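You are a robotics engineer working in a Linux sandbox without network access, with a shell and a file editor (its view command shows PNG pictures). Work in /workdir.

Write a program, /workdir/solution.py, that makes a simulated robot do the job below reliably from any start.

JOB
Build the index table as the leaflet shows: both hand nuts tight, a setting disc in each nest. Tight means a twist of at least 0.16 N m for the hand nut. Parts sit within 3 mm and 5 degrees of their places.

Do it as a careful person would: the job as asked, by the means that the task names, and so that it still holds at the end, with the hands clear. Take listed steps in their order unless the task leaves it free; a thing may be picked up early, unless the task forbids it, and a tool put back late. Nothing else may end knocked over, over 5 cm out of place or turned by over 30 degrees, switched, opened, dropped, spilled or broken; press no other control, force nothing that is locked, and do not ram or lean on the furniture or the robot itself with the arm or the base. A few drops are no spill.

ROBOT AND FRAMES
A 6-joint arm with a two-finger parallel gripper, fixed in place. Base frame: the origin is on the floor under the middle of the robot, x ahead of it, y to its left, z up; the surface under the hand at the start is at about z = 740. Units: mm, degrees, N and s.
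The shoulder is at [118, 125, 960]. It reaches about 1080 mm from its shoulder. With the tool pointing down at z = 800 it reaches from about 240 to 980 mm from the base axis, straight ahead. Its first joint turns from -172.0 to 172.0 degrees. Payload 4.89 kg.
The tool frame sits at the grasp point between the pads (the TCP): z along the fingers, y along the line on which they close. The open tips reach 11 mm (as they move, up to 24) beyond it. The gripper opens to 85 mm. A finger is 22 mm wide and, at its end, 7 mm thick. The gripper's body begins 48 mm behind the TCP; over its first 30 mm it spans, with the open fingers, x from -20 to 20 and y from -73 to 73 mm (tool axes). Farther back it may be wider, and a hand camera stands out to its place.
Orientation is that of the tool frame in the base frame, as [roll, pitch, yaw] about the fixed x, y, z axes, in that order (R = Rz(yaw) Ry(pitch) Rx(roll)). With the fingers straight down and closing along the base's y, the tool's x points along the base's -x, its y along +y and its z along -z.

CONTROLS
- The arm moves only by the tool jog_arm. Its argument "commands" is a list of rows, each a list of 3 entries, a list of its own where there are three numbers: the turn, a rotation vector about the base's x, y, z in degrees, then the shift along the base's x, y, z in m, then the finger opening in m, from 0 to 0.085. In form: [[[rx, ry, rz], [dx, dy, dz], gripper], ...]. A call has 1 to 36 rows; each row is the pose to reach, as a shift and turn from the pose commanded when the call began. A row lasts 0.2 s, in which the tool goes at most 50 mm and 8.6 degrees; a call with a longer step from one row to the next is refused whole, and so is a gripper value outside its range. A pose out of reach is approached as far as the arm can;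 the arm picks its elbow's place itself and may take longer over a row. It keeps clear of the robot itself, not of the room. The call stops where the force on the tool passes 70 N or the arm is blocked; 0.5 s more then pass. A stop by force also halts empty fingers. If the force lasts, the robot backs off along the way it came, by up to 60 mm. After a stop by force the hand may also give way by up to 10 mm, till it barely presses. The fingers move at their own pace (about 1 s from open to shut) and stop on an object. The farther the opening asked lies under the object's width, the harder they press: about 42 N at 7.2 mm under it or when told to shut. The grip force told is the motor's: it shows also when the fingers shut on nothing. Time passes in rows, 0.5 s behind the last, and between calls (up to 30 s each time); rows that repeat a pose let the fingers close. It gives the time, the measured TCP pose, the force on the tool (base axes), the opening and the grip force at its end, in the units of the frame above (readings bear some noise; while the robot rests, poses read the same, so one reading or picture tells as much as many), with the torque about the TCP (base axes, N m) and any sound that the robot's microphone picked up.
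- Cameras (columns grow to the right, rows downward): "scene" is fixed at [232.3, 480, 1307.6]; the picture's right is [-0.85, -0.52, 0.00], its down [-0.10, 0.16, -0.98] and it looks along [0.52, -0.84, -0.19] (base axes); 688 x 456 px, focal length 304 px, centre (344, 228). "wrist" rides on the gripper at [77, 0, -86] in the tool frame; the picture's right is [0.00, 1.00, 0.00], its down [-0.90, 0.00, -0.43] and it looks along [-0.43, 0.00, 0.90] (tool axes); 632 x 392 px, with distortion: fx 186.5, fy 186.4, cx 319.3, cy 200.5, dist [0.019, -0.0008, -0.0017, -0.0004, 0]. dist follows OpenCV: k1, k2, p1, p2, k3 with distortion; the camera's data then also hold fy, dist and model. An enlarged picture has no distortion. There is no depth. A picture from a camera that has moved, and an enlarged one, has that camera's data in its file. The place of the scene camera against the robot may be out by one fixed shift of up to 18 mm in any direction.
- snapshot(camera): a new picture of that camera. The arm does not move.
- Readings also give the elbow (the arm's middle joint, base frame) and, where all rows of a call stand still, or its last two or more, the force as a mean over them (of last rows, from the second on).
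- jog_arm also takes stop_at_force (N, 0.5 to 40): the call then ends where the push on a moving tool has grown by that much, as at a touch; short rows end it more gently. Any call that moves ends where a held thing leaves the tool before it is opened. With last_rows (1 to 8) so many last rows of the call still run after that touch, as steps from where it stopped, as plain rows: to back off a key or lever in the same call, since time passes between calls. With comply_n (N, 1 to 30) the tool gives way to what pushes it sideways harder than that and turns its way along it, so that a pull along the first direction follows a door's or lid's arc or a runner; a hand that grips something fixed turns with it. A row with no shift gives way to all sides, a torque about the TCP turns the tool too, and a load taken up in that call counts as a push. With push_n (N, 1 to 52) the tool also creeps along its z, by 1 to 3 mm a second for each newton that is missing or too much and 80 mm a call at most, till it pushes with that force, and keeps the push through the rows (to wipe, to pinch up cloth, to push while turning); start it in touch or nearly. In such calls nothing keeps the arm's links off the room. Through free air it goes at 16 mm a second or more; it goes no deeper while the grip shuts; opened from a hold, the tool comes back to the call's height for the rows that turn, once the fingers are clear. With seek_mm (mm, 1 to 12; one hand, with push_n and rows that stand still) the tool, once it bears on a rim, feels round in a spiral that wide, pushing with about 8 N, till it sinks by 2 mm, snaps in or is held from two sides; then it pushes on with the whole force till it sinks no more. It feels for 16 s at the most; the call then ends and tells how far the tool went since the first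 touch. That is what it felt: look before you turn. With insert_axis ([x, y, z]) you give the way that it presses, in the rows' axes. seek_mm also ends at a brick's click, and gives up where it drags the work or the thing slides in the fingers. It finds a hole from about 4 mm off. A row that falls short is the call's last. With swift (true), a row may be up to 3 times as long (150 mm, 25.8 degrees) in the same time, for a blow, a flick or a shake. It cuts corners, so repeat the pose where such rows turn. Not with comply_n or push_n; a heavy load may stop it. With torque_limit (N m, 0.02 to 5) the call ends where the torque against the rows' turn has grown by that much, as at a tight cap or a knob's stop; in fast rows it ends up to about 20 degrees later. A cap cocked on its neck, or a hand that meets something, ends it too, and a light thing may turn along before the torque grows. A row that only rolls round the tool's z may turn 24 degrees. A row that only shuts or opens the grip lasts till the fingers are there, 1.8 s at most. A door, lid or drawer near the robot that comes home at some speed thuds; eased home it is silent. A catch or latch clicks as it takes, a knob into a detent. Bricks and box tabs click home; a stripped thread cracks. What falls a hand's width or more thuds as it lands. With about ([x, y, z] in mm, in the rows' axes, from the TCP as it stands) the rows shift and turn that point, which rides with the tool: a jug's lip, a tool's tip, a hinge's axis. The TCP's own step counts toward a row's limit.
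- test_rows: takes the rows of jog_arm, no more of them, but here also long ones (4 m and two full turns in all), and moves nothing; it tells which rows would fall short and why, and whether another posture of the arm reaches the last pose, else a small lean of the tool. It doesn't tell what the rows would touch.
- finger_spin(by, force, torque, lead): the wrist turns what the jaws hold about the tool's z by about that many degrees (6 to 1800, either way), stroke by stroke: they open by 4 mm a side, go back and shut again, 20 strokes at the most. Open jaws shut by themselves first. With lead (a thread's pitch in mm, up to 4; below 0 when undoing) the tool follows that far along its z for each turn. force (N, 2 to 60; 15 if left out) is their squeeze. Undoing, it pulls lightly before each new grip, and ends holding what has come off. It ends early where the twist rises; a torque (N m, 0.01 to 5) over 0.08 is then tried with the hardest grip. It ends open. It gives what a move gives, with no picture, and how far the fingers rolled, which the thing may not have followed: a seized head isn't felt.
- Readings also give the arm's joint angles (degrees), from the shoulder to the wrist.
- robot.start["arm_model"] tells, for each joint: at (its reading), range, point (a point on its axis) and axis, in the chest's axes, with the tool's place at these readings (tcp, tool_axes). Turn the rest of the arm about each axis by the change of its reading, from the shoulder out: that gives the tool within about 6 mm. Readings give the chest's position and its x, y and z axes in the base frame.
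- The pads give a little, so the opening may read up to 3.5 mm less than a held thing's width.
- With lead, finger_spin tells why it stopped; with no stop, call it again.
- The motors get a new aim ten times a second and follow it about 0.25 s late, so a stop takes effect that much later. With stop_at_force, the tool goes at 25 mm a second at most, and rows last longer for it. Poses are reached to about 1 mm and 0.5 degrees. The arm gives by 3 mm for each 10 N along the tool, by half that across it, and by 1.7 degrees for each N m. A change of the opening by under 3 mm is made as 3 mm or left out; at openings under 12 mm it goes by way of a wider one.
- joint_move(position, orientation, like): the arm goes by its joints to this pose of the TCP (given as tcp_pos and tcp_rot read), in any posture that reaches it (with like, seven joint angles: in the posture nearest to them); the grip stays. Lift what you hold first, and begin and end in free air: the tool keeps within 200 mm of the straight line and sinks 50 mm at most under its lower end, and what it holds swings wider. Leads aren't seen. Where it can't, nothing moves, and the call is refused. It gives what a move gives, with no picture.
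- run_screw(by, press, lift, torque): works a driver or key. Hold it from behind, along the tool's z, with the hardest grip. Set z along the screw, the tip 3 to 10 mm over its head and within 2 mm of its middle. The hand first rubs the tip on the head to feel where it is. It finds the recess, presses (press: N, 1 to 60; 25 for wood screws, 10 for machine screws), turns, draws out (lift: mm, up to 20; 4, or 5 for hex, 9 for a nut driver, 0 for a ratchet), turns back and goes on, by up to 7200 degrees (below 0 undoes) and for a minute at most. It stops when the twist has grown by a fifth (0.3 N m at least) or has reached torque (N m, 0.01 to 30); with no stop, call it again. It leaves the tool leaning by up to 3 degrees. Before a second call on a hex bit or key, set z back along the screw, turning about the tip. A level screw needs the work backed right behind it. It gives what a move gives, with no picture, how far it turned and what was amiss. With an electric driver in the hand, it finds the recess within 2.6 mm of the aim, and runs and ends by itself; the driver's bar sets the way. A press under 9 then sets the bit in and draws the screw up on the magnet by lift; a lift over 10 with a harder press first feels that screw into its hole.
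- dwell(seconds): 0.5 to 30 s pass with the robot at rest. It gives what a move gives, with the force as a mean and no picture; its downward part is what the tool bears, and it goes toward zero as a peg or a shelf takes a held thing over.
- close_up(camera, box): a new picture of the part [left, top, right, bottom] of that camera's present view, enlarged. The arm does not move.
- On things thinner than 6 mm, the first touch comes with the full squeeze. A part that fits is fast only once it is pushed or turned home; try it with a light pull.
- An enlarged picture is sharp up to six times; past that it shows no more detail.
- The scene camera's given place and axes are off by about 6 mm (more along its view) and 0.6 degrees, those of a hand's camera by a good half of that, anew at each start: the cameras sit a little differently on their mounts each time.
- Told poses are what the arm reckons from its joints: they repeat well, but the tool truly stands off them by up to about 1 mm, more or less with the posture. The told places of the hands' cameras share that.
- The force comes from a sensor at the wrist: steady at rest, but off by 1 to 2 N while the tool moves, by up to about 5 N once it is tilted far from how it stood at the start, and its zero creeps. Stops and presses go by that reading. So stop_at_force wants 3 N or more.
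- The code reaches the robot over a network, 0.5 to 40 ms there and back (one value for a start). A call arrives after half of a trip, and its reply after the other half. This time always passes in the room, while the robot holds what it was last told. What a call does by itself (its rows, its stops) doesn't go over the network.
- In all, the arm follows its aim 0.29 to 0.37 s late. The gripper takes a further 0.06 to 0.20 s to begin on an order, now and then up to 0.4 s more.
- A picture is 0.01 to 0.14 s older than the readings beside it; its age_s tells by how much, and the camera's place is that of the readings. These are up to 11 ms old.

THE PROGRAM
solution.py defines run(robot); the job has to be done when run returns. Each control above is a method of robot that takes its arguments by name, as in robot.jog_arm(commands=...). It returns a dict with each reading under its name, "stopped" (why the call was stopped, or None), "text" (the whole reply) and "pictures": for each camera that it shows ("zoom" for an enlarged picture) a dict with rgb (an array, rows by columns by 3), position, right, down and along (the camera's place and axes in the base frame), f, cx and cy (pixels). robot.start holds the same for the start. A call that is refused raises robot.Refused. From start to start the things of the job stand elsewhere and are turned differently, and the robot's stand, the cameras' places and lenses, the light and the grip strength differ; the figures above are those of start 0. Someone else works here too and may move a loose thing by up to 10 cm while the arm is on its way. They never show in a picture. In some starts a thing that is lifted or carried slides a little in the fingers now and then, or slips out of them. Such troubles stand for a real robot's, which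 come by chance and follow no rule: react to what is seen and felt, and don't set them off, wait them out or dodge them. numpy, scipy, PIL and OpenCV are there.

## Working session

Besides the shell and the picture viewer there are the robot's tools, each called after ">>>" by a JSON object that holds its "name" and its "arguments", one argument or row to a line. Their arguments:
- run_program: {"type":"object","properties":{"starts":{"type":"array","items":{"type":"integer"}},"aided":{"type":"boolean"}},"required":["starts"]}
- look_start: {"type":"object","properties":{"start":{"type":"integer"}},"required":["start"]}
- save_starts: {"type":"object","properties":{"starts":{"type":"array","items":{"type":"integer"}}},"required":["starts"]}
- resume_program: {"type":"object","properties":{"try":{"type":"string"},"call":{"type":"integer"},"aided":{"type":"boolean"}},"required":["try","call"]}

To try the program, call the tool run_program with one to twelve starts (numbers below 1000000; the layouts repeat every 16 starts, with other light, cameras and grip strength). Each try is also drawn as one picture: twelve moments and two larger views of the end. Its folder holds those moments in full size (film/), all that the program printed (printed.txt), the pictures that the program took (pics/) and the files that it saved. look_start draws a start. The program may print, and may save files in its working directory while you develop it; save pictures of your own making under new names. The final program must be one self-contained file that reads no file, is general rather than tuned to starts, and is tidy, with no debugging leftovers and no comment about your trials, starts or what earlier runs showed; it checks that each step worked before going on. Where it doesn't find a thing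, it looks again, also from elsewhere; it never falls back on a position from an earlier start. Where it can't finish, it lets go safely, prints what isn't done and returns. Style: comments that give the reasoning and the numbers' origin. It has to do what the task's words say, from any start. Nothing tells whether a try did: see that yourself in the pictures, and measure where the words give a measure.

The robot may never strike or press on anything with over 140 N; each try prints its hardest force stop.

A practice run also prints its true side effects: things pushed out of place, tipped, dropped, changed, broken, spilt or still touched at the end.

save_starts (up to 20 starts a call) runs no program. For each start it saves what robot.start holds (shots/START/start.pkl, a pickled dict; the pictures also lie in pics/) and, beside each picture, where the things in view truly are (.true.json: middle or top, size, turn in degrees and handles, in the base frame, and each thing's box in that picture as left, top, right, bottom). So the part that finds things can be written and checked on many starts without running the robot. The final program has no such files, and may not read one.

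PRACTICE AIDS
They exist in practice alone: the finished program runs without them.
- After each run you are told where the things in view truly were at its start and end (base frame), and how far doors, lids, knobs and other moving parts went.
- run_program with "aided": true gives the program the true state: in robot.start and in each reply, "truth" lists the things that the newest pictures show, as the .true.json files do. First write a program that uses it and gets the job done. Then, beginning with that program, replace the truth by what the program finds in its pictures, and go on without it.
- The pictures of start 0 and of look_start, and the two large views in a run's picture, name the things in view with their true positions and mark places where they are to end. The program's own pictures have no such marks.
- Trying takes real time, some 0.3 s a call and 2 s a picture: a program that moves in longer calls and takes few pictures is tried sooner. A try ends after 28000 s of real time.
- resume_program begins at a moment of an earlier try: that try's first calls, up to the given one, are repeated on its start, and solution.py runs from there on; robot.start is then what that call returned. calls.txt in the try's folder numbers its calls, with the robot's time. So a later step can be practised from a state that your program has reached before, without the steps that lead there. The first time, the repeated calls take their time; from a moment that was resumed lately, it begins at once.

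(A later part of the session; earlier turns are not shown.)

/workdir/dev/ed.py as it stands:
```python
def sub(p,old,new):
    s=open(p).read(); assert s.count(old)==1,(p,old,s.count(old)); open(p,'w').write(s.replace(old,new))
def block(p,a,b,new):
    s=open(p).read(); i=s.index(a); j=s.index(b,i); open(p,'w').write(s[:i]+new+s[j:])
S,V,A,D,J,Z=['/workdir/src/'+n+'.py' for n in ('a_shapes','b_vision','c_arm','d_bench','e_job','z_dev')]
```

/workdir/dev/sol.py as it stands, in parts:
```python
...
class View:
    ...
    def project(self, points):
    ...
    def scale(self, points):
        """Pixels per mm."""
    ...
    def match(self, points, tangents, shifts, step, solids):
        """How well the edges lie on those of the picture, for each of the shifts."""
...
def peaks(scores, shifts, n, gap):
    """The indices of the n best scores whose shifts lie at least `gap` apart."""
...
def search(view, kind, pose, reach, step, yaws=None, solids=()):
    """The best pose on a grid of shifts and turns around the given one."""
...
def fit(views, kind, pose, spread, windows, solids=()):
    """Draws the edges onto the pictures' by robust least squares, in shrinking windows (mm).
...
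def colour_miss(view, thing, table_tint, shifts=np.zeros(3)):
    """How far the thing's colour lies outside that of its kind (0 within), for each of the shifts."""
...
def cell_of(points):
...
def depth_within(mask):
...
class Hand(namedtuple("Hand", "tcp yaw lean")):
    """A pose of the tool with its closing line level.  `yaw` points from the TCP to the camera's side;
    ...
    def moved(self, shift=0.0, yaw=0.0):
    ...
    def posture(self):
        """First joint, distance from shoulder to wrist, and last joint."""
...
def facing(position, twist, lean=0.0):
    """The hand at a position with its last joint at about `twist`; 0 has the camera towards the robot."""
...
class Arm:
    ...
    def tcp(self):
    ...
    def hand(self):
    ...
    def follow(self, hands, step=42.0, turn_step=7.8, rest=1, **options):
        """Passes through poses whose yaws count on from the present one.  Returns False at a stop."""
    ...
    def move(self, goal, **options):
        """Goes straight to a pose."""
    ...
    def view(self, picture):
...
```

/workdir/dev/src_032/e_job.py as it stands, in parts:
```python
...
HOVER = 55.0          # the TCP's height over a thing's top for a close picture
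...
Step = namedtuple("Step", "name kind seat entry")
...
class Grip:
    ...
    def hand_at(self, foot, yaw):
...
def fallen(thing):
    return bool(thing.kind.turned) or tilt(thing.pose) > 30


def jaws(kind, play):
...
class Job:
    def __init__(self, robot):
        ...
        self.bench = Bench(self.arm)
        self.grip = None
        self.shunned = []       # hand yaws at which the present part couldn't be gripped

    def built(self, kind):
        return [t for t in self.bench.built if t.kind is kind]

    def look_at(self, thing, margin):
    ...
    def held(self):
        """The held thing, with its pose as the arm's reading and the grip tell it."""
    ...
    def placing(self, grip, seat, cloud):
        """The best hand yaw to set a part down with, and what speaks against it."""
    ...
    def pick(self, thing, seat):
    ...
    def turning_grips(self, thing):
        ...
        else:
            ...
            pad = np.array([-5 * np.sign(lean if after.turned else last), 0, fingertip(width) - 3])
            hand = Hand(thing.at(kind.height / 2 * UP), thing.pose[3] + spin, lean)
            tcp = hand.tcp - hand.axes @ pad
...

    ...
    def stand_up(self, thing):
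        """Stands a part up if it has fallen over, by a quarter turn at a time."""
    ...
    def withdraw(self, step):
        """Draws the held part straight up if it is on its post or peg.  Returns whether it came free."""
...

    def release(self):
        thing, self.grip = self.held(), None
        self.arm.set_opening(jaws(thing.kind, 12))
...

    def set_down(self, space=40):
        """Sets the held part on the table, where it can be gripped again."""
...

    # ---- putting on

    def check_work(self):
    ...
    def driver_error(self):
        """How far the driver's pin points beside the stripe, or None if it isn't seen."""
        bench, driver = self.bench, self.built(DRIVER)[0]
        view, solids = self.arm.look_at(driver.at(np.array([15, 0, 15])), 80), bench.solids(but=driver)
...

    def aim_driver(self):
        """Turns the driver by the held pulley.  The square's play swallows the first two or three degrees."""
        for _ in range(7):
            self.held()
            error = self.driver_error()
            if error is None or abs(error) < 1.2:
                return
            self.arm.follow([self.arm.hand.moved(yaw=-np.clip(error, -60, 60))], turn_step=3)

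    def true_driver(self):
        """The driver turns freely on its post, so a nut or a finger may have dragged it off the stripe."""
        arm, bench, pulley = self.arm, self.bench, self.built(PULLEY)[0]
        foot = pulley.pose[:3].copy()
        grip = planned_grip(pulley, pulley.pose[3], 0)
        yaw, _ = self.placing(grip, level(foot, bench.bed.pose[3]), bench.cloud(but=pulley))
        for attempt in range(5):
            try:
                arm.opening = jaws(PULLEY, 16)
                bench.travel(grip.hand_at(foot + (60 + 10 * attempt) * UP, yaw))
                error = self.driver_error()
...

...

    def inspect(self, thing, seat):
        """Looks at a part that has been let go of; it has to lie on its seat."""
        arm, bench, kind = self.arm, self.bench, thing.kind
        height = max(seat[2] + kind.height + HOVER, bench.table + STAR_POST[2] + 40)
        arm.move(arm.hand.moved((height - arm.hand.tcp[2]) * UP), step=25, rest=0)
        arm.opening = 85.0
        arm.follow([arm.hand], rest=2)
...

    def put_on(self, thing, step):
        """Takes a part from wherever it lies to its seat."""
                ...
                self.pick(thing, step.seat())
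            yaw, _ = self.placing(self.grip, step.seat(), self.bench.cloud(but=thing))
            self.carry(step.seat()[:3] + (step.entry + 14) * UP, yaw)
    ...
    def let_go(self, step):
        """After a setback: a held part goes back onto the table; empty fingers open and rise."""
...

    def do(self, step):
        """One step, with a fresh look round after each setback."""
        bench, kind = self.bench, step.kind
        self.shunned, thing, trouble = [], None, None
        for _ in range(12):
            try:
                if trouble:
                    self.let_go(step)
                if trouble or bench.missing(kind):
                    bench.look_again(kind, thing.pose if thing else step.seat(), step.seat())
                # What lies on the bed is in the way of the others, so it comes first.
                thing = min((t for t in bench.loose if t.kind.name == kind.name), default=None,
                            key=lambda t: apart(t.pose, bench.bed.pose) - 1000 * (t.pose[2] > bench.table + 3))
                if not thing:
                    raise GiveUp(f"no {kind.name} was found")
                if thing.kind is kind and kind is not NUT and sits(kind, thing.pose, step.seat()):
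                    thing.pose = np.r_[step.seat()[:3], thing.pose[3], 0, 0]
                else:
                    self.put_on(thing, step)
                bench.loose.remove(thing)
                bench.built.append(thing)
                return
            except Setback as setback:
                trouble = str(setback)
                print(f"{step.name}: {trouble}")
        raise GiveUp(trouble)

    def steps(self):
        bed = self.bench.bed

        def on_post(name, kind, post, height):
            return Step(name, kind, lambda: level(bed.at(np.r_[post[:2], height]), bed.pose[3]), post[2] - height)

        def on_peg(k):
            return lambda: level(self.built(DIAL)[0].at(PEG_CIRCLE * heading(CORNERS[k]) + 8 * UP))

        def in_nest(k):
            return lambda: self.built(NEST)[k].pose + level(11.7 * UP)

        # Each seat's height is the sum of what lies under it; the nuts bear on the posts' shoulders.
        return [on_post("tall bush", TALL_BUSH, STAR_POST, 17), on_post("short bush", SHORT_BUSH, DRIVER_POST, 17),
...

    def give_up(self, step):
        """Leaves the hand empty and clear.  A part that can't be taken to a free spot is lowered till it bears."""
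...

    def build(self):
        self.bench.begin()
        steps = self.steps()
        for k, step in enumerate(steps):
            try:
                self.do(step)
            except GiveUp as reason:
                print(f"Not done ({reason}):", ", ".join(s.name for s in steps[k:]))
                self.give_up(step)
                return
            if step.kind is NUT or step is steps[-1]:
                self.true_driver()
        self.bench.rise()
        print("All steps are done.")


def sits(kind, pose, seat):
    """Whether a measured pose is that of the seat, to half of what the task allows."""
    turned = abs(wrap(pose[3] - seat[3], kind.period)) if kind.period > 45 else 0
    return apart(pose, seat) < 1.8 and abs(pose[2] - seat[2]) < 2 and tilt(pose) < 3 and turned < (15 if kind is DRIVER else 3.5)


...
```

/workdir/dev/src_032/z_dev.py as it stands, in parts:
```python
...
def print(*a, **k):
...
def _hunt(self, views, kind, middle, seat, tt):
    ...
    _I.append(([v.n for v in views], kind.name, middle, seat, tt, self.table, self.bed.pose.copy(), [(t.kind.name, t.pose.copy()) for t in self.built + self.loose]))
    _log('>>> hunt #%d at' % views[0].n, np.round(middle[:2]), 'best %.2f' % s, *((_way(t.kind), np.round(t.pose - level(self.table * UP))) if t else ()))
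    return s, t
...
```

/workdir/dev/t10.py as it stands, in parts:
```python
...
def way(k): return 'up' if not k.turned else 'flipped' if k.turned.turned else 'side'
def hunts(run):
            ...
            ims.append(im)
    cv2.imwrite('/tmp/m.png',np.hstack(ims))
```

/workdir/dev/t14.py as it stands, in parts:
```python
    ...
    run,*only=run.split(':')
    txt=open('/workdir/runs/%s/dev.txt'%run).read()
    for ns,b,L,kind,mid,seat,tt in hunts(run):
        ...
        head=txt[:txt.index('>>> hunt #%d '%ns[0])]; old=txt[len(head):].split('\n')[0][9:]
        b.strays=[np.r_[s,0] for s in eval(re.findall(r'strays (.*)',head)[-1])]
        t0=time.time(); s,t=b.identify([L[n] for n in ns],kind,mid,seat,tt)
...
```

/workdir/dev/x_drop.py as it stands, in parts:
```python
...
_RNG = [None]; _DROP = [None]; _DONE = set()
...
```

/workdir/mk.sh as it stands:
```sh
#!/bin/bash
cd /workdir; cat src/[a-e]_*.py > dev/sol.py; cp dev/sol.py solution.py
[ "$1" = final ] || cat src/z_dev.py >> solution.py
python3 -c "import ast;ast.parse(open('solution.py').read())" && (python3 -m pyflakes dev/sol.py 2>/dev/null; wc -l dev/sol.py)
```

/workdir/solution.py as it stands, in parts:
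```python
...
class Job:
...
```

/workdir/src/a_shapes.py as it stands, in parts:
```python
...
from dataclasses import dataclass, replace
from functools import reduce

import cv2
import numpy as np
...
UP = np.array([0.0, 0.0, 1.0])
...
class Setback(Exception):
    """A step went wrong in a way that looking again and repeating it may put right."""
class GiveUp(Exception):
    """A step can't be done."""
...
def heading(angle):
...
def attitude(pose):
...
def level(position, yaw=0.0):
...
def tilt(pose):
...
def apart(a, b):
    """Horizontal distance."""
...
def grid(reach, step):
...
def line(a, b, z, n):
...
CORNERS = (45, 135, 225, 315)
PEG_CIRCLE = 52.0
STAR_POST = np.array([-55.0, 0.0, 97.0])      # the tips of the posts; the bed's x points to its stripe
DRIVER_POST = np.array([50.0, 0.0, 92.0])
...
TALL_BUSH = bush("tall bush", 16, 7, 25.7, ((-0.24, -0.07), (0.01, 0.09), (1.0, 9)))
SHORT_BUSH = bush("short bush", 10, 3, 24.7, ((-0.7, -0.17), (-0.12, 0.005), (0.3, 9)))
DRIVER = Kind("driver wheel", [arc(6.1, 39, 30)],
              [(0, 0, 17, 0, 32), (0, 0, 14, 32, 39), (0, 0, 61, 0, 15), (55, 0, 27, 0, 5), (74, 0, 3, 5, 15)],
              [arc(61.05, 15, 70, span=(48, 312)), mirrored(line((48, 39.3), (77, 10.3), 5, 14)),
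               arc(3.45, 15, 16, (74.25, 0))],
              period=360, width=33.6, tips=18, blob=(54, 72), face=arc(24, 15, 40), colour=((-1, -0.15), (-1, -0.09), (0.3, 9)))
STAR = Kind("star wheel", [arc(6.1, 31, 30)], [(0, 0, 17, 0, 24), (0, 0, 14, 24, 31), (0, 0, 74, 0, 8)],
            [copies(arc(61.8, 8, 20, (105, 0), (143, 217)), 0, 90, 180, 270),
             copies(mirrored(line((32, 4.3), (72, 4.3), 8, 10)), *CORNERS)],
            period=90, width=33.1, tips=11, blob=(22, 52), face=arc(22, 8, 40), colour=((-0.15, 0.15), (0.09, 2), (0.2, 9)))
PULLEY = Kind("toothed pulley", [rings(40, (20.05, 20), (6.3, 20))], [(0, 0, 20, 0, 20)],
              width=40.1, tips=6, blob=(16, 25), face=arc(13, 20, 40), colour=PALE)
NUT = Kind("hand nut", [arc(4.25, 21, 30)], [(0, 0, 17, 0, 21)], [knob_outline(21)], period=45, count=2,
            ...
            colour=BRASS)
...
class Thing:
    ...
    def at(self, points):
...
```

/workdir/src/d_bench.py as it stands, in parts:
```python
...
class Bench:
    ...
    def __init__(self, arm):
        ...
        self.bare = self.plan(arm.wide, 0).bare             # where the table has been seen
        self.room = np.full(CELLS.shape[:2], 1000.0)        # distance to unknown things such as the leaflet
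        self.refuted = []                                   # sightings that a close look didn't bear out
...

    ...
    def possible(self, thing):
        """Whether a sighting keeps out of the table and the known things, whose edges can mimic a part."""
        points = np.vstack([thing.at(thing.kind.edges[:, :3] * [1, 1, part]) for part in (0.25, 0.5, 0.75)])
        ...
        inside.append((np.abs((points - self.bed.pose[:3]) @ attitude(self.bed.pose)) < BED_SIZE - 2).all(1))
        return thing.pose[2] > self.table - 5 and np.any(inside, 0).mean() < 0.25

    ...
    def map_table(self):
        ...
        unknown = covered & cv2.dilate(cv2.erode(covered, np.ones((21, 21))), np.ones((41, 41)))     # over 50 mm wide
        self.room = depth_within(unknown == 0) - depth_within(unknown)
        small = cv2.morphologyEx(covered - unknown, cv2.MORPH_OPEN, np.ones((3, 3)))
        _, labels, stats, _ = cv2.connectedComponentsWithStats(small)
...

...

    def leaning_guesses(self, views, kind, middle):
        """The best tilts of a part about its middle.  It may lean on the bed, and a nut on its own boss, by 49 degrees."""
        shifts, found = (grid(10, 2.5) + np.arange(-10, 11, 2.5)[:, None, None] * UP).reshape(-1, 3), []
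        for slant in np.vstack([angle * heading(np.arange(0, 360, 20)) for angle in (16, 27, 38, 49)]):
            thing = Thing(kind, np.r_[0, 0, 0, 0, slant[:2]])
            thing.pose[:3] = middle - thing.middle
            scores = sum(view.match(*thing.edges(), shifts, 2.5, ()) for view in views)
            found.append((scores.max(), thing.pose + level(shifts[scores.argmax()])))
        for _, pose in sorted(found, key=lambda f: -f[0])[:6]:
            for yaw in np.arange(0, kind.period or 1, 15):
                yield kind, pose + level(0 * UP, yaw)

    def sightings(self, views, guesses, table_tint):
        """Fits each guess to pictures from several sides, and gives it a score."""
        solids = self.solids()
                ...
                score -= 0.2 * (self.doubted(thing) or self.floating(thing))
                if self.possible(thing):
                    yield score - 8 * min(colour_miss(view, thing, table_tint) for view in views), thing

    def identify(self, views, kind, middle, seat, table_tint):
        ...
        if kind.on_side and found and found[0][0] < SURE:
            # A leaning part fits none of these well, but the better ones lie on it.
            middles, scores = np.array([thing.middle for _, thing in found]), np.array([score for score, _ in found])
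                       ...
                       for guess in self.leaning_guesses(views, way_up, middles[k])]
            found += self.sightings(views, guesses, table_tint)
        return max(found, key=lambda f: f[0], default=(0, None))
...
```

```bash
cd /workdir && PYTHONPATH=dev python3 - <<'E'
from ed import *
block(D,'            # A leaning part fits none','            found += self','''            # A leaning part fits none of these well, but it lies at a stray or at one of the better ones.
            middles, scores = np.array([thing.middle for _, thing in found]), np.array([score for score, _ in found])
            middles = [*middles[list(peaks(scores, middles, 2, 12))],
                       *[stray + (self.table + 16) * UP for stray in self.strays if apart(stray, middle) < 50]]
            guesses = [guess for spot in middles for way_up in filter(None, (kind, kind.reverse))
                       for guess in self.leaning_guesses(views, way_up, spot)]
''')
sub(D,'(grid(10, 2.5) + np.arange(-10, 11, 2.5)','(grid(15, 2.5) + np.arange(-7.5, 8, 2.5)')
E
./mk.sh; cat > dev/t15.py <<'E'
from t10 import *
import time,re
s0=Bench.sightings; ALL=[]
def s1(self,views,guesses,tt):
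    for s,t in s0(self,views,guesses,tt):
        ALL.append((s,t)); yield s,t
Bench.sightings=s1
for run in sys.argv[1:]:
    run,*only=run.split(':')
    txt=open('/workdir/runs/%s/dev.txt'%run).read()
    for ns,b,L,kind,mid,seat,tt in hunts(run):
        if only and str(ns[0]) not in only: continue
        head=txt[:txt.index('>>> hunt #%d '%ns[0])]
        b.strays=[np.r_[s,0] for s in eval(re.findall(r'strays (.*)',head)[-1])]
        ALL.clear(); vs=[L[n] for n in ns]; b.identify(vs,kind,mid,seat,tt)
        rows=[]
        for s,t in sorted(ALL,key=lambda f:-f[0])[:25]:
            m=[np.mean([v.match(*t.edges(),np.zeros((1,3)),st,[*b.solids(),*t.solids()])[0] for v in vs]) for st in (0.5,1.2)]
            rows.append((s,m,t))
        print(run[-2:],kind.name,ns[0])
        for s,m,t in (rows[0],max(rows,key=lambda r:r[0]+r[1][0])): print('     %.2f'%s,np.round(m,2),way(t.kind),(t.pose-level(b.table*UP)).round(),'mid',t.middle.round(),flush=True)
E
cd dev; export OMP_NUM_THREADS=1; (python3 t15.py 032_start16:464:472:577:606:614 032_start20 031_start32 > /tmp/a.txt 2>&1 &  python3 t15.py 031_start38:236:260:292 032_start22 032_start19:303:330:365:435 > /tmp/b.txt 2>&1; wait); cat /tmp/a.txt /tmp/b.txt
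```

```text
1631 dev/sol.py
16 setting disc 464
     0.46 [0.62 0.62] up [ 504. -659.    9.    0.   20.  -17.] mid [ 502. -661.  756.]
     0.46 [0.62 0.62] up [ 504. -659.    9.    0.   20.  -17.] mid [ 502. -661.  756.]
16 setting disc 472
     0.15 [0.54 0.54] up [ 716. -655.   18.    0.   41.   22.] mid [ 718. -659.  763.]
     0.01 [0.7  0.71] up [ 723. -641.    6.    0.   37.   32.] mid [ 726. -644.  751.]
16 setting disc 577
     0.53 [0.38 0.36] side [ 619. -546.   16.  135.   -5.   -3.] mid [ 617. -544.  782.]
     0.53 [0.38 0.36] side [ 619. -546.   16.  135.   -5.   -3.] mid [ 617. -544.  782.]
16 setting disc 606
     0.42 [0.51 0.5 ] up [ 606. -512.   83.    0.    0.    0.] mid [ 606. -512.  830.]
     0.42 [0.51 0.5 ] up [ 606. -512.   83.    0.    0.    0.] mid [ 606. -512.  830.]
16 setting disc 614
     0.38 [0.38 0.37] side [ 682. -481.   14.  143.    0.    0.] mid [ 682. -481.  780.]
     0.38 [0.38 0.37] side [ 682. -481.   14.  143.    0.    0.] mid [ 682. -481.  780.]
20 hand nut 140
     0.70 [0.83 0.79] flipped [ 506. -542.   40.   18.    0.    0.] mid [ 506. -542.  790.]
     0.70 [0.83 0.79] flipped [ 506. -542.   40.   18.    0.    0.] mid [ 506. -542.  790.]
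20 hand nut 425
     0.58 [0.66 0.62] flipped [ 433. -531.   40.   35.    0.    0.] mid [ 433. -531.  791.]
     0.58 [0.66 0.62] flipped [ 433. -531.   40.   35.    0.    0.] mid [ 433. -531.  791.]
32 hand nut 257
     0.45 [0.19 0.19] side [  409. -1176.     2.    95.     0.     0.] mid [  409. -1176.   758.]
     0.40 [0.56 0.56] up [  409. -1119.    16.    15.    31.   -31.] mid [  404. -1124.   764.]
32 hand nut 265
     0.56 [0.73 0.74] up [  443. -1051.    -4.    29.    29.    33.] mid [  449. -1056.   744.]
     0.55 [0.76 0.77] up [  444. -1051.    -4.    15.    29.    33.] mid [  449. -1056.   743.]
32 hand nut 273
     0.33 [0.2 0.2] side [ 556. -504.   69.   40.    0.    0.] mid [ 556. -504.  825.]
     0.29 [0.25 0.24] up [ 615. -381.   29.   16.  -49.    0.] mid [ 615. -373.  776.]
32 hand nut 281
     0.68 [0.72 0.69] flipped [ 831. -328.   -1.   -0.    0.    0.] mid [ 831. -328.  750.]
     0.68 [0.72 0.69] flipped [ 831. -328.   -1.   -0.    0.    0.] mid [ 831. -328.  750.]
32 hand nut 342
     0.83 [0.38 0.34] side [ 771. -316.   -2.  229.    0.    0.] mid [ 771. -316.  755.]
     0.83 [0.38 0.34] side [ 771. -316.   -2.  229.    0.    0.] mid [ 771. -316.  755.]
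32 hand nut 398
     0.64 [0.72 0.69] flipped [ 753. -338.   -0.   22.    0.    0.] mid [ 753. -338.  750.]
     0.64 [0.72 0.69] flipped [ 753. -338.   -0.   22.    0.    0.] mid [ 753. -338.  750.]
32 hand nut 457
     0.83 [0.37 0.34] side [ 777. -322.   -2.  223.    0.    0.] mid [ 777. -322.  754.]
     0.83 [0.37 0.34] side [ 777. -322.   -2.  223.    0.    0.] mid [ 777. -322.  754.]
32 hand nut 483
     0.59 [0.72 0.69] flipped [ 737. -350.    1.    8.    0.    0.] mid [ 737. -350.  751.]
     0.59 [0.72 0.69] flipped [ 737. -350.    1.    8.    0.    0.] mid [ 737. -350.  751.]
32 hand nut 491
     0.65 [0.72 0.69] flipped [ 736. -350.   -1.    8.    0.    0.] mid [ 736. -350.  750.]
     0.65 [0.72 0.69] flipped [ 736. -350.   -1.    8.    0.    0.] mid [ 736. -350.  750.]
32 hand nut 565
     0.82 [0.37 0.33] side [ 767. -314.   -1.  223.    0.    0.] mid [ 767. -314.  756.]
     0.82 [0.37 0.33] side [ 767. -314.   -0.  223.    0.    0.] mid [ 767. -314.  756.]
32 hand nut 625
     0.87 [0.45 0.41] side [ 772. -320.   -1.  221.    0.    0.] mid [ 772. -320.  755.]
     0.87 [0.45 0.41] side [ 772. -320.   -1.  221.    0.    0.] mid [ 772. -320.  755.]
32 hand nut 686
     0.84 [0.44 0.41] side [ 772. -319.   -1.  217.    0.    0.] mid [ 772. -319.  755.]
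     0.84 [0.44 0.41] side [ 772. -319.   -1.  217.    0.    0.] mid [ 772. -319.  755.]
32 hand nut 746
     0.85 [0.42 0.39] side [ 772. -320.   -2.  209.    0.    0.] mid [ 772. -320.  754.]
     0.85 [0.42 0.39] side [ 772. -320.   -2.  209.    0.    0.] mid [ 772. -320.  754.]
32 hand nut 803
     0.83 [0.41 0.38] side [ 772. -318.   -2.  204.    0.    0.] mid [ 772. -318.  754.]
     0.83 [0.41 0.38] side [ 772. -318.   -2.  204.    0.    0.] mid [ 772. -318.  754.]
38 hand nut 236
     0.32 [0.34 0.34] up [ 815. -308.   11.    0.   44.  -29.] mid [ 810. -315.  758.]
     0.27 [0.42 0.42] up [ 857. -177.   -3.   15.   13.   -9.] mid [ 855. -179.  747.]
38 hand nut 260
     0.44 [0.39 0.39] up [762. -76.  22.  30. -37. -32.] mid [757. -70. 769.]
     0.44 [0.39 0.39] up [762. -76.  22.  30. -37. -32.] mid [757. -70. 769.]
38 hand nut 292
     0.38 [0.31 0.32] up [ 854. -182.    2.   21.    0.    0.] mid [ 854. -182.  753.]
     0.38 [0.31 0.32] up [ 854. -182.    2.   21.    0.    0.] mid [ 854. -182.  753.]
22 hand nut 224
     0.53 [0.69 0.7 ] up [  401. -1015.    -0.    31.    32.    35.] mid [  407. -1020.   748.]
     0.53 [0.69 0.7 ] up [  401. -1015.    -0.    31.    32.    35.] mid [  407. -1020.   748.]
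22 hand nut 232
     0.63 [0.76 0.72] flipped [ 398. -468.   -0.    1.    0.    0.] mid [ 398. -468.  751.]
     0.63 [0.76 0.72] flipped [ 398. -468.   -0.    1.    0.    0.] mid [ 398. -468.  751.]
22 disc nest 367
     0.56 [0.94 0.93] flipped [ 664. -431.    9.    0.  -11.   16.] mid [ 666. -430.  758.]
     0.56 [0.94 0.93] flipped [ 664. -431.    9.    0.  -11.   16.] mid [ 666. -430.  758.]
22 disc nest 375
     0.64 [0.6  0.59] flipped [ 664. -431.    9.    0.  -10.   17.] mid [ 667. -429.  757.]
     0.64 [0.6  0.59] flipped [ 664. -431.    9.    0.  -10.   17.] mid [ 667. -429.  757.]
19 hand nut 303
     0.39 [0.17 0.18] side [ 546. -393.   13.  181.    0.    0.] mid [ 546. -393.  770.]
     0.28 [0.39 0.39] up [ 526. -382.   55.   29.  -35.   29.] mid [ 531. -376.  803.]
19 hand nut 330
     0.50 [0.43 0.42] up [  305. -1086.    16.     0.    33.   -33.] mid [  299. -1092.   764.]
     0.50 [0.43 0.42] up [  305. -1086.    16.     0.    33.   -33.] mid [  299. -1092.   764.]
19 hand nut 365
     0.44 [0.2 0.2] side [  378. -1046.     1.   131.     0.     0.] mid [  378. -1046.   757.]
     0.40 [0.74 0.75] up [  371. -1017.    18.     1.    32.    36.] mid [  377. -1022.   766.]
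19 hand nut 435
     0.63 [0.72 0.72] up [ 368. -981.   -4.   30.   34.   38.] mid [ 374. -986.  743.]
     0.63 [0.72 0.72] up [ 368. -981.   -4.   30.   34.   38.] mid [ 374. -986.  743.]
```

```bash
cd /workdir/dev && cat > t16.py <<'E'
from t10 import *
ims=[]
for n0 in (236,260):
    ns,b,L,kind,mid,seat,tt=[h for h in hunts('031_start38') if h[0][0]==n0][0]; vs=[L[n] for n in ns]
    res=[]
    for way_ in heading(np.arange(0,360,20)):
        pose=np.r_[855,-179,b.table+7,0,49*way_[:2]]
        g=search(max(vs,key=lambda v:(v.eye-mid)@np.cross(way_,UP)),NUT,pose,20,1.2)
        for sl in (0,15):
            x,q=fit(vs,NUT,g,[5,5,5,5,sl,sl],(3,3,2,2,1.2,.8,.5,.35,.35)); res.append((q,x))
    q,x=max(res,key=lambda r:r[0]); t=Thing(NUT,x); print(q,x,t.middle,[v.match(*t.edges(),np.zeros((1,3)),2.5,()) for v in vs],[colour_miss(v,t,tt) for v in vs], b.possible(t), b.floating(t))
    print([g[1].round() for g in b.leaning_guesses(vs,NUT,np.r_[855,-179,b.table+16])][::3])
    for v in vs:
        u=v.project(t.middle); r=int(32*v.scale(x[:3])); im=cv2.resize(cv2.getRectSubPix(np.ascontiguousarray(v.rgb[:,:,::-1]),(2*r,2*r),tuple(map(float,u))),(260,260),interpolation=cv2.INTER_CUBIC)
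        for p in (v.project(t.edges()[0])-u)*130/r+130: cv2.circle(im,tuple(int(c) for c in p),1,(0,255,0),-1)
        ims.append(im)
cv2.imwrite('/tmp/m.png',np.hstack(ims))
E
python3 t16.py
```

```text
0.7950615 [ 862.66 -173.47  746.72   17.88   31.51  -38.72] [ 856.43 -178.54  753.48] [array([0.53]), array([0.56]), array([0.47])] [np.float64(0.0), np.float64(0.0), np.float64(0.06218637853860855)] True False
[array([ 851., -181.,  739.,    0.,  -12.,   10.]), array([ 856., -182.,  739.,    0.,  -15.,   -5.]), array([ 852., -182.,  739.,    0.,  -15.,    5.]), array([ 857., -181.,  741.,    0.,  -12.,  -10.]), array([ 855., -182.,  739.,    0.,  -16.,    0.]), array([ 850., -180.,  739.,    0.,   -8.,   14.])]
0.8273047 [ 862.53 -173.39  746.16   17.04   32.47  -37.29] [ 856.52 -178.62  752.99] [array([0.54]), array([0.56]), array([0.48])] [np.float64(0.0), np.float64(0.0), np.float64(0.06375734090805053)] True False
[array([ 851., -181.,  739.,    0.,  -12.,   10.]), array([ 850., -180.,  739.,    0.,   -8.,   14.]), array([ 856., -182.,  739.,    0.,  -15.,   -5.]), array([ 860., -176.,  739.,    0.,    3.,  -16.]), array([ 857., -181.,  741.,    0.,  -12.,  -10.]), array([ 852., -182.,  739.,    0.,  -15.,    5.])]
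```

View /tmp/m.png

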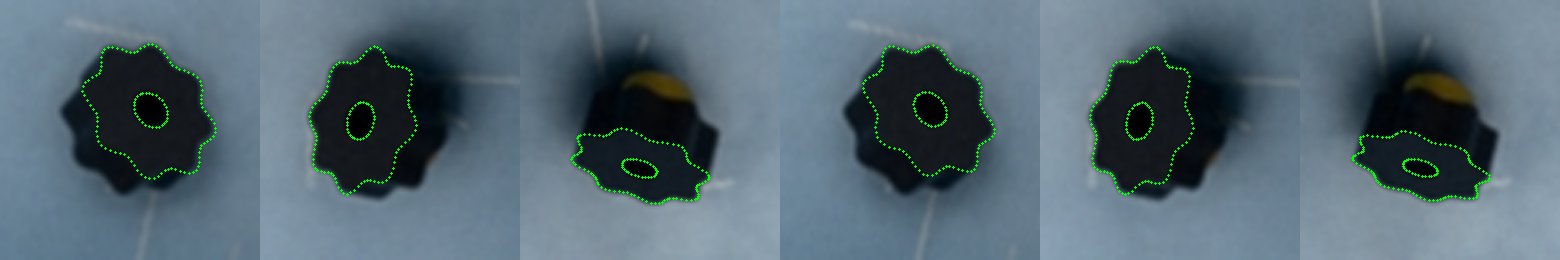

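```bash
cd /workdir && PYTHONPATH=dev python3 - <<'E'
from ed import *
block(D,'    def leaning_guesses(','    def sightings(','''    def leaning_guesses(self, views, kind, middle):
        """The best poses of a part at several tilts.  It may lean on the bed, and a nut on its own boss, by 49 degrees."""
        shifts = (grid(12.5, 2.5) + np.arange(-7.5, 8, 2.5)[:, None, None] * UP).reshape(-1, 3)
        for angle in (16, 27, 38, 49):
            found = []
            for slant, yaw in product(angle * heading(np.arange(0, 360, 20)), range(0, kind.period or 1, 15)):
                thing = Thing(kind, np.r_[0, 0, 0, yaw, slant[:2]])
                thing.pose[:3] = middle - thing.middle
                scores = sum(view.match(*thing.edges(), shifts, 2.5, ()) for view in views)
                found.append((scores.max(), thing.pose + level(shifts[scores.argmax()])))
            for _, pose in sorted(found, key=lambda f: -f[0])[:3]:
                yield kind, pose

''')
sub(S,'from functools import reduce\n','from functools import reduce\nfrom itertools import product\n')
sub(D,'''        self.room = np.full(''','''        self.ground = self.bare                             # where a part can lie
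        self.room = np.full(''')
sub(D,'''        self.room = depth_within(unknown == 0) - depth_within(unknown)
''','''        self.ground, self.room = table > unknown, depth_within(unknown == 0) - depth_within(unknown)
''')
sub(D,'''        """Whether a sighting keeps out of the table and the known things, whose edges can mimic a part."""''',
'''        """Whether a sighting keeps out of the table and all other things, whose edges and print can mimic a part."""''')
sub(D,'''        return thing.pose[2] > self.table - 5 and np.any(inside, 0).mean() < 0.25''',
'''        return self.ground[cell_of(thing.middle)] and thing.pose[2] > self.table - 5 and np.any(inside, 0).mean() < 0.25''')
s=open('dev/t14.py').read()
s=s.replace("        t0=time","""        mp=max((int(f.split('map')[-1][:-4]),f) for f in glob.glob('/workdir/runs/%s/map*.png'%run) if int(f.split('map')[-1][:-4])<ns[0])[1]
        im=cv2.imread(mp); hull=np.zeros(im.shape[:2],np.uint8); cv2.fillConvexPoly(hull,cv2.convexHull(cv2.findNonZero(im[...,0].copy())),1); b.ground=(hull>0)&(im[...,2]==0)
        t0=time""")
open('dev/t14.py','w').write(s)
E
./mk.sh; cd dev; export OMP_NUM_THREADS=1; (timeout 560 python3 t14.py 032_start16:464:472:577:606 031_start32:257:265:273 032_start20 > /tmp/a.txt 2>&1 &  timeout 560 python3 t14.py 031_start38:236:260 032_start22:224:367 032_start19:303:330:365:435 > /tmp/b.txt 2>&1; wait); cat /tmp/a.txt /tmp/b.txt
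```

```text
1634 dev/sol.py
16 setting disc #464 at [ 502. -663.] best 0.39 up [ 501. -661. 12. 0. 0. 0.] | 0.46 up [ 504. -659.    9.    0.   20.  -17.] mid [ 502. -661.  756.] 31s
16 setting disc #472 at [ 608. -512.] best 0.15 side [ 730. -651. 0. 121. 0. 0.] | 0.15 up [ 716. -655.   18.    0.   41.   22.] mid [ 718. -659.  763.] 26s
16 setting disc #577 at [ 660. -460.] best 0.53 side [ 619. -546. 16. 135. -5. -3.] | 0.53 side [ 619. -546.   16.  135.   -5.   -3.] mid [ 617. -544.  782.] 24s
16 setting disc #606 at [ 619. -546.] best 0.49 up [ 607. -512. 71. 0. 0. 0.] | 0.42 up [ 606. -512.   83.    0.    0.    0.] mid [ 606. -512.  830.] 26s
32 hand nut #257 at [ 471. -1043.] best 0.45 side [ 409. -1176. 2. 95. 0. 0.] | 0.38 side [  420. -1108.    -2.     8.     0.     0.] mid [  420. -1108.   754.] 32s
32 hand nut #265 at [ 360. -940.] best 0.34 up [ 463. -1050. 1. 16. 0. 0.] | 0.54 up [  444. -1044.    -0.     2.    27.    30.] mid [  449. -1048.   748.] 42s
32 hand nut #273 at [ 608. -459.] best 0.33 side [ 556. -504. 69. 40. 0. 0.] | 0.33 side [ 556. -504.   69.   40.    0.    0.] mid [ 556. -504.  825.] 33s
20 hand nut #140 at [ 471. -553.] best 0.70 flipped [ 506. -542. 40. 18. 0. 0.] | 0.70 flipped [ 506. -542.   40.   18.    0.    0.] mid [ 506. -542.  790.] 12s
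20 hand nut #425 at [ 544. -473.] best 0.58 flipped [ 433. -531. 40. 35. 0. 0.] | 0.58 flipped [ 433. -531.   40.   35.    0.    0.] mid [ 433. -531.  791.] 34s
38 hand nut #236 at [ 850. -185.] best 0.27 side [ 816. -311. 6. 90. 0. 0.] | 0.69 up [ 863. -174.    6.   17.   32.  -38.] mid [ 856. -179.  753.] 43s
38 hand nut #260 at [ 855. -179.] best 0.23 side [773. -72. 11. 212. 0. 0.] | 0.71 up [ 863. -173.    6.   17.   32.  -38.] mid [ 857. -179.  753.] 42s
22 hand nut #224 at [ 401. -1043.] best 0.45 up [ 415. -1030. 2. 15. 0. 0.] | 0.53 up [  401. -1015.    -0.    31.    32.    35.] mid [  407. -1020.   748.] 32s
22 disc nest #367 at [ 669. -430.] best 0.51 flipped [ 666. -430. 9. 0. -5. 9.] | 0.56 flipped [ 664. -431.    9.    0.  -11.   16.] mid [ 666. -430.  758.] 38s
19 hand nut #303 at [ 421. -470.] best 0.39 side [ 546. -393. 13. 181. 0. 0.] | 0.39 side [ 546. -393.   13.  181.    0.    0.] mid [ 546. -393.  770.] 26s
19 hand nut #330 at [ 366. -1001.] best 0.41 side [ 315. -1086. 1. 5. 0. 0.] | 0.87 up [  289. -1083.     8.    -0.    33.   -33.] mid [  284. -1088.   755.] 33s
19 hand nut #365 at [ 358. -1017.] best 0.44 side [ 378. -1046. 1. 131. 0. 0.] | 0.53 up [  292. -1077.    16.    30.    34.   -34.] mid [  287. -1082.   763.] 36s
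19 hand nut #435 at [ 330. -1042.] best 0.40 up [ 379. -992. 4. 19. 0. 0.] | 0.48 up [  296. -1087.    14.    15.    37.   -36.] mid [  290. -1093.   761.] 33s
```

```bash
cd /workdir && PYTHONPATH=dev python3 - <<'E'
from ed import *
sub(D,'''                if self.possible(thing):
                    yield score''','''                # Seen edge on, a face fits any straight line.
                sights = np.array([view.eye - thing.middle for view in views])
                if self.possible(thing) and (sights @ attitude(pose)[:, 2] > 0.6 * np.linalg.norm(sights, axis=1)).any():
                    yield score''')
E
./mk.sh; cd dev; export OMP_NUM_THREADS=1; (timeout 560 python3 t14.py 032_start16:464 031_start32:257:265:342:398 > /tmp/a.txt 2>&1 &  timeout 560 python3 t14.py 031_start38:236 032_start22:224 032_start19:330:365:435 > /tmp/b.txt 2>&1; wait); cat /tmp/a.txt /tmp/b.txt
```

```text
1636 dev/sol.py
16 setting disc #464 at [ 502. -663.] best 0.39 up [ 501. -661. 12. 0. 0. 0.] | 0.46 up [ 504. -659.    9.    0.   20.  -17.] mid [ 502. -661.  756.] 33s
32 hand nut #257 at [ 471. -1043.] best 0.45 side [ 409. -1176. 2. 95. 0. 0.] | 0.38 side [  420. -1108.    -2.     8.     0.     0.] mid [  420. -1108.   754.] 38s
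32 hand nut #265 at [ 360. -940.] best 0.34 up [ 463. -1050. 1. 16. 0. 0.] | 0.34 up [  463. -1050.     1.    16.     0.     0.] mid [  463. -1050.   752.] 47s
32 hand nut #342 at [ 772. -318.] best 0.83 side [ 771. -316. -2. 229. 0. 0.] | 0.83 side [ 771. -316.   -2.  229.    0.    0.] mid [ 771. -316.  755.] 15s
32 hand nut #398 at [ 772. -317.] best 0.64 flipped [ 753. -338. -0. 22. 0. 0.] | 0.64 flipped [ 753. -338.   -0.   22.    0.    0.] mid [ 753. -338.  750.] 14s
38 hand nut #236 at [ 850. -185.] best 0.27 side [ 816. -311. 6. 90. 0. 0.] | 0.69 up [ 863. -174.    6.   17.   32.  -38.] mid [ 856. -179.  753.] 46s
22 hand nut #224 at [ 401. -1043.] best 0.45 up [ 415. -1030. 2. 15. 0. 0.] | 0.45 up [  415. -1030.     2.    15.     0.     0.] mid [  415. -1030.   754.] 35s
19 hand nut #330 at [ 366. -1001.] best 0.41 side [ 315. -1086. 1. 5. 0. 0.] | 0.31 side [  297. -1098.    -1.   111.     0.     0.] mid [  297. -1098.   755.] 34s
19 hand nut #365 at [ 358. -1017.] best 0.44 side [ 378. -1046. 1. 131. 0. 0.] | 0.31 side [  304. -1090.     2.   196.     0.     0.] mid [  304. -1090.   758.] 34s
19 hand nut #435 at [ 330. -1042.] best 0.40 up [ 379. -992. 4. 19. 0. 0.] | 0.33 side [  325. -1176.     1.    37.     0.     0.] mid [  325. -1176.   757.] 30s
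```

```bash
cd /workdir && PYTHONPATH=dev python3 - <<'E'
from ed import *
sub(J,'''    return bool(thing.kind.turned) or tilt(thing.pose) > 30
''','''    """Whether a part has to be turned in the hand.  The wheels are too wide to lean by much."""
    return bool(thing.kind.turned or (thing.kind.on_side and tilt(thing.pose) > 12))
''')
sub(J,"hand = Hand(thing.at(kind.height / 2 * UP), thing.pose[3] + spin, lean)","hand = Hand(thing.middle, thing.pose[3] + spin, lean)")
sub(J,'''        self.grip = None
        self.shunned = []       # hand yaws''','''        self.grip = None
        self.done = {}          # the part of each step that has been done
        self.shunned = []       # hand yaws''')
sub(J,'''    def release(self):
''','''    def take(self, thing, step):
        self.pick(thing, step.seat())
        if not self.withdraw(step):
            raise Setback(f"the {step.kind.name} is stuck on its post")

    def release(self):
''')
sub(J,'''    # ---- putting on
''','''    def put_right(self, thing, step):
        """Brings a part that has fallen over, or onto something else, upright onto the table."""
        self.stand_up(thing)
        if tilt(thing.pose) > 3 or (thing.pose[2] > self.bench.table + 3 and apart(thing.pose, step.seat()) > 3):
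            self.take(thing, step)
            self.set_down()

    # ---- putting on
''')
block(J,'    def aim_driver(self):','    def true_driver(','''    def aim_driver(self):
        """Turns the driver by the held pulley; the square's play swallows the first two or three degrees.
        One grip is good for 25 degrees, after which a finger would meet the dial."""
        arm, turned = self.arm, 0.0
        for _ in range(7):
            self.held()
            error, twist = self.driver_error() or 0.0, arm.hand.posture()[2]
            angle = np.clip(-error, max(twist - 168, -25 - turned), min(twist + 168, 25 - turned))
            if abs(angle) < 1.2:
                return
            arm.follow([arm.hand.moved(yaw=angle)], turn_step=3)
            turned += angle

''')
sub(J,'''        for attempt in range(5):
            try:
                arm.opening = jaws(PULLEY, 16)
                bench.travel(grip.hand_at(foot + (60 + 10 * attempt) * UP, yaw))''','''        for attempt in range(10):
            try:
                arm.opening = jaws(PULLEY, 16)
                bench.travel(grip.hand_at(foot + (60 + 10 * (attempt % 4)) * UP, yaw))''')
block(J,'    def put_on(self, thing, step):','            yaw, _ = self.placing(self.grip, step.seat()','''    def recheck(self):
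        """Looks again at the parts that nothing holds down, as a fall or a finger may have dislodged one.
        Returns whether all are in place; if one isn't, its step counts as not done."""
        bench = self.bench
        for step, thing in self.done.items():
            seat = step.seat()
            if step.kind in (DRIVER, NUT) or any(apart(t.pose, seat) < 8 and t.pose[2] > seat[2] + 3 for t in bench.things()):
                continue
            try:
                bench.travel(bench.vantage(facing(self.viewpoint(step.kind, seat), 0)))
                self.inspect(thing, seat)
            except Setback as setback:
                print(f"{step.name}: {setback} any more")
                bench.built.remove(self.done.pop(step))
                return False
        return True

    def put_on(self, thing, step):
        """Takes an upright part to its seat."""
        kind = step.kind
        if kind is NUT and apart(thing.pose, step.seat()) < 3:       # it may have caught its thread
            self.pick(thing, step.seat())
        else:
            self.take(thing, step)
            if self.grip.lean > 5:       # from afar, a part is first brought to where it can be gripped upright
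                self.set_down()
                self.pick(thing, step.seat())
''')
sub(J,'''    def inspect(self, thing, seat):
''','''    def viewpoint(self, kind, seat):
        """Over a seat, and clear of the posts."""
        return np.r_[seat[:2], max(seat[2] + kind.height + HOVER, self.bench.table + STAR_POST[2] + 40)]

    def inspect(self, thing, seat):
''')
sub(J,'''        height = max(seat[2] + kind.height + HOVER, bench.table + STAR_POST[2] + 40)
        arm.move(arm.hand.moved((height - arm.hand.tcp[2]) * UP), step=25, rest=0)
''','''        arm.move(arm.hand.moved((self.viewpoint(kind, seat) - arm.hand.tcp) * UP), step=25, rest=0)
''')
block(J,'    def do(self, step):','    def give_up(','''    def do(self, step):
        """One step, with a fresh look round after each setback.  It is put off if an earlier one has come undone."""
        bench, kind = self.bench, step.kind
        self.shunned, thing, trouble = [], None, None
        for _ in range(12):
            try:
                if trouble:
                    self.let_go(step)
                disturbed = trouble or bench.missing(kind)
                if disturbed:
                    bench.look_again(kind, thing.pose if thing else step.seat(), step.seat())
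                # What lies on the bed is in the way of the others, so it comes first.
                thing = min((t for t in bench.loose if t.kind.name == kind.name), default=None,
                            key=lambda t: apart(t.pose, bench.bed.pose) - 1000 * (t.pose[2] > bench.table + 3))
                if not thing:
                    raise GiveUp(f"no {kind.name} was found")
                if thing.kind is kind and kind is not NUT and sits(kind, thing.pose, step.seat()):
                    thing.pose = np.r_[step.seat()[:3], thing.pose[3], 0, 0]
                else:
                    self.put_right(thing, step)
                    if disturbed and not self.recheck():
                        return
                    self.put_on(thing, step)
                bench.loose.remove(thing)
                bench.built.append(thing)
                self.done[step] = thing
                return
            except Setback as setback:
                trouble = str(setback)
                print(f"{step.name}: {trouble}")
        raise GiveUp(trouble)

    def steps(self):
        bed = self.bench.bed

        def on_post(name, kind, post, height):
            return Step(name, kind, lambda: level(bed.at(np.r_[post[:2], height]), bed.pose[3]), post[2] - height)

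        def on_peg(kind, k, height, entry):
            place = PEG_CIRCLE * heading(CORNERS[k]) + height * UP
            return Step(f"{kind.name} {k + 1}", kind, lambda: level(self.built(DIAL).at(place)), entry)

        # Each seat's height is the sum of what lies under it; the nuts bear on the posts' shoulders.
        return [on_post("tall bush", TALL_BUSH, STAR_POST, 17), on_post("short bush", SHORT_BUSH, DRIVER_POST, 17),
                on_post("driver wheel", DRIVER, DRIVER_POST, 27), on_post("star wheel", STAR, STAR_POST, 33),
                on_post("toothed pulley", PULLEY, DRIVER_POST, 58), on_post("hand nut on the driver post", NUT, DRIVER_POST, 78.5),
                on_post("dial plate", DIAL, STAR_POST, 57), on_post("hand nut on the star post", NUT, STAR_POST, 83.5),
                *[on_peg(NEST, k, 8, 8) for k in range(4)], *[on_peg(DISC, k, 19.7, 4.3) for k in range(4)]]

''')
block(J,'    def build(self):','def sits(','''    def build(self):
        self.bench.begin()
        steps, reason = self.steps(), "parts keep coming off"
        for _ in range(2 * len(steps)):
            step = next(step for step in steps if step not in self.done)
            try:
                self.do(step)
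            except GiveUp as trouble:
                reason = trouble
                break
            if step in self.done and (step.kind is NUT or step is steps[-1]):
                self.true_driver()
            if len(self.done) == len(steps) and self.recheck():
                self.bench.rise()
                print("All steps are done.")
                return
        print(f"Not done ({reason}):", ", ".join(step.name for step in steps if step not in self.done))
        self.give_up(step)


''')
sub(J,'''        return [t for t in self.bench.built if t.kind is kind]
''','''        return next(t for t in self.bench.built if t.kind is kind)
''')
sub(J,'self.built(DRIVER)[0]','self.built(DRIVER)'); sub(J,'self.built(PULLEY)[0]','self.built(PULLEY)')
sub(J,'print(f"{step.name}: {setback} any more")','print(f"{step.name}, seen again: {setback}")')
E
./mk.sh; grep -n "arm\b" src/e_job.py | sed -n 1,0p; sed -n '/def put_on/,/def let_go/p' src/e_job.py
```

```text
1677 dev/sol.py
49:        self.arm = Arm(robot)
    def put_on(self, thing, step):
        """Takes an upright part to its seat."""
        kind = step.kind
        if kind is NUT and apart(thing.pose, step.seat()) < 3:       # it may have caught its thread
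            self.pick(thing, step.seat())
        else:
            self.take(thing, step)
            if self.grip.lean > 5:       # from afar, a part is first brought to where it can be gripped upright
                self.set_down()
                self.pick(thing, step.seat())
            yaw, _ = self.placing(self.grip, step.seat(), self.bench.cloud(but=thing))
            self.carry(step.seat()[:3] + (step.entry + 14) * UP, yaw)
            self.check_work()
            self.check_grip()
            seat = step.seat()
            if kind.period > 45:
                yaw += wrap(seat[3] - self.grip.spin - yaw, kind.period)
            # The palm would meet the post before a bush is down, so the bush slides the last few mm.
            rest = max(0.0, step.entry + 5 - PALM - self.grip.offset[2])
            gap = self.thread_on(seat, step.entry, yaw, rest)
            if kind is PULLEY:
                self.key_pulley(seat, gap)
                self.aim_driver()
            elif kind in (STAR, DIAL):
                self.rock_home(seat, yaw, gap, 0.8 if kind is STAR else 1.5)
            elif kind is not NUT and gap > rest + 3:
                raise Setback(f"the {kind.name} stuck on the way down")
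        if kind is NUT:
            self.tighten(step.seat())
        self.release()
        self.inspect(thing, step.seat())

    def let_go(self, step):
```

```bash
cd /workdir && cat > dev/x_turn.py <<'E'

# ---- fault injection: drags the driver round after keying the pulley
_k0 = Job.key_pulley
def _key(self, seat, gap):
    _k0(self, seat, gap)
    if _RNG[0].random() < 0.5:
        way = 1 if self.arm.hand.posture()[2] > 0 else -1
        print('injected driver turn'); self.arm.follow([self.arm.hand.moved(yaw=way * 80)], turn_step=3)
Job.key_pulley = _key
E
./mk.sh && cat dev/x_drop.py dev/x_turn.py >> solution.py && cat >> solution.py <<'E'
_P = {k: 0.15 for k in _P}; _P['hand nut'] = 0.8; _P['setting disc'] = 0.4; _P['disc nest'] = 0.3
E
```

```text
1677 dev/sol.py
```

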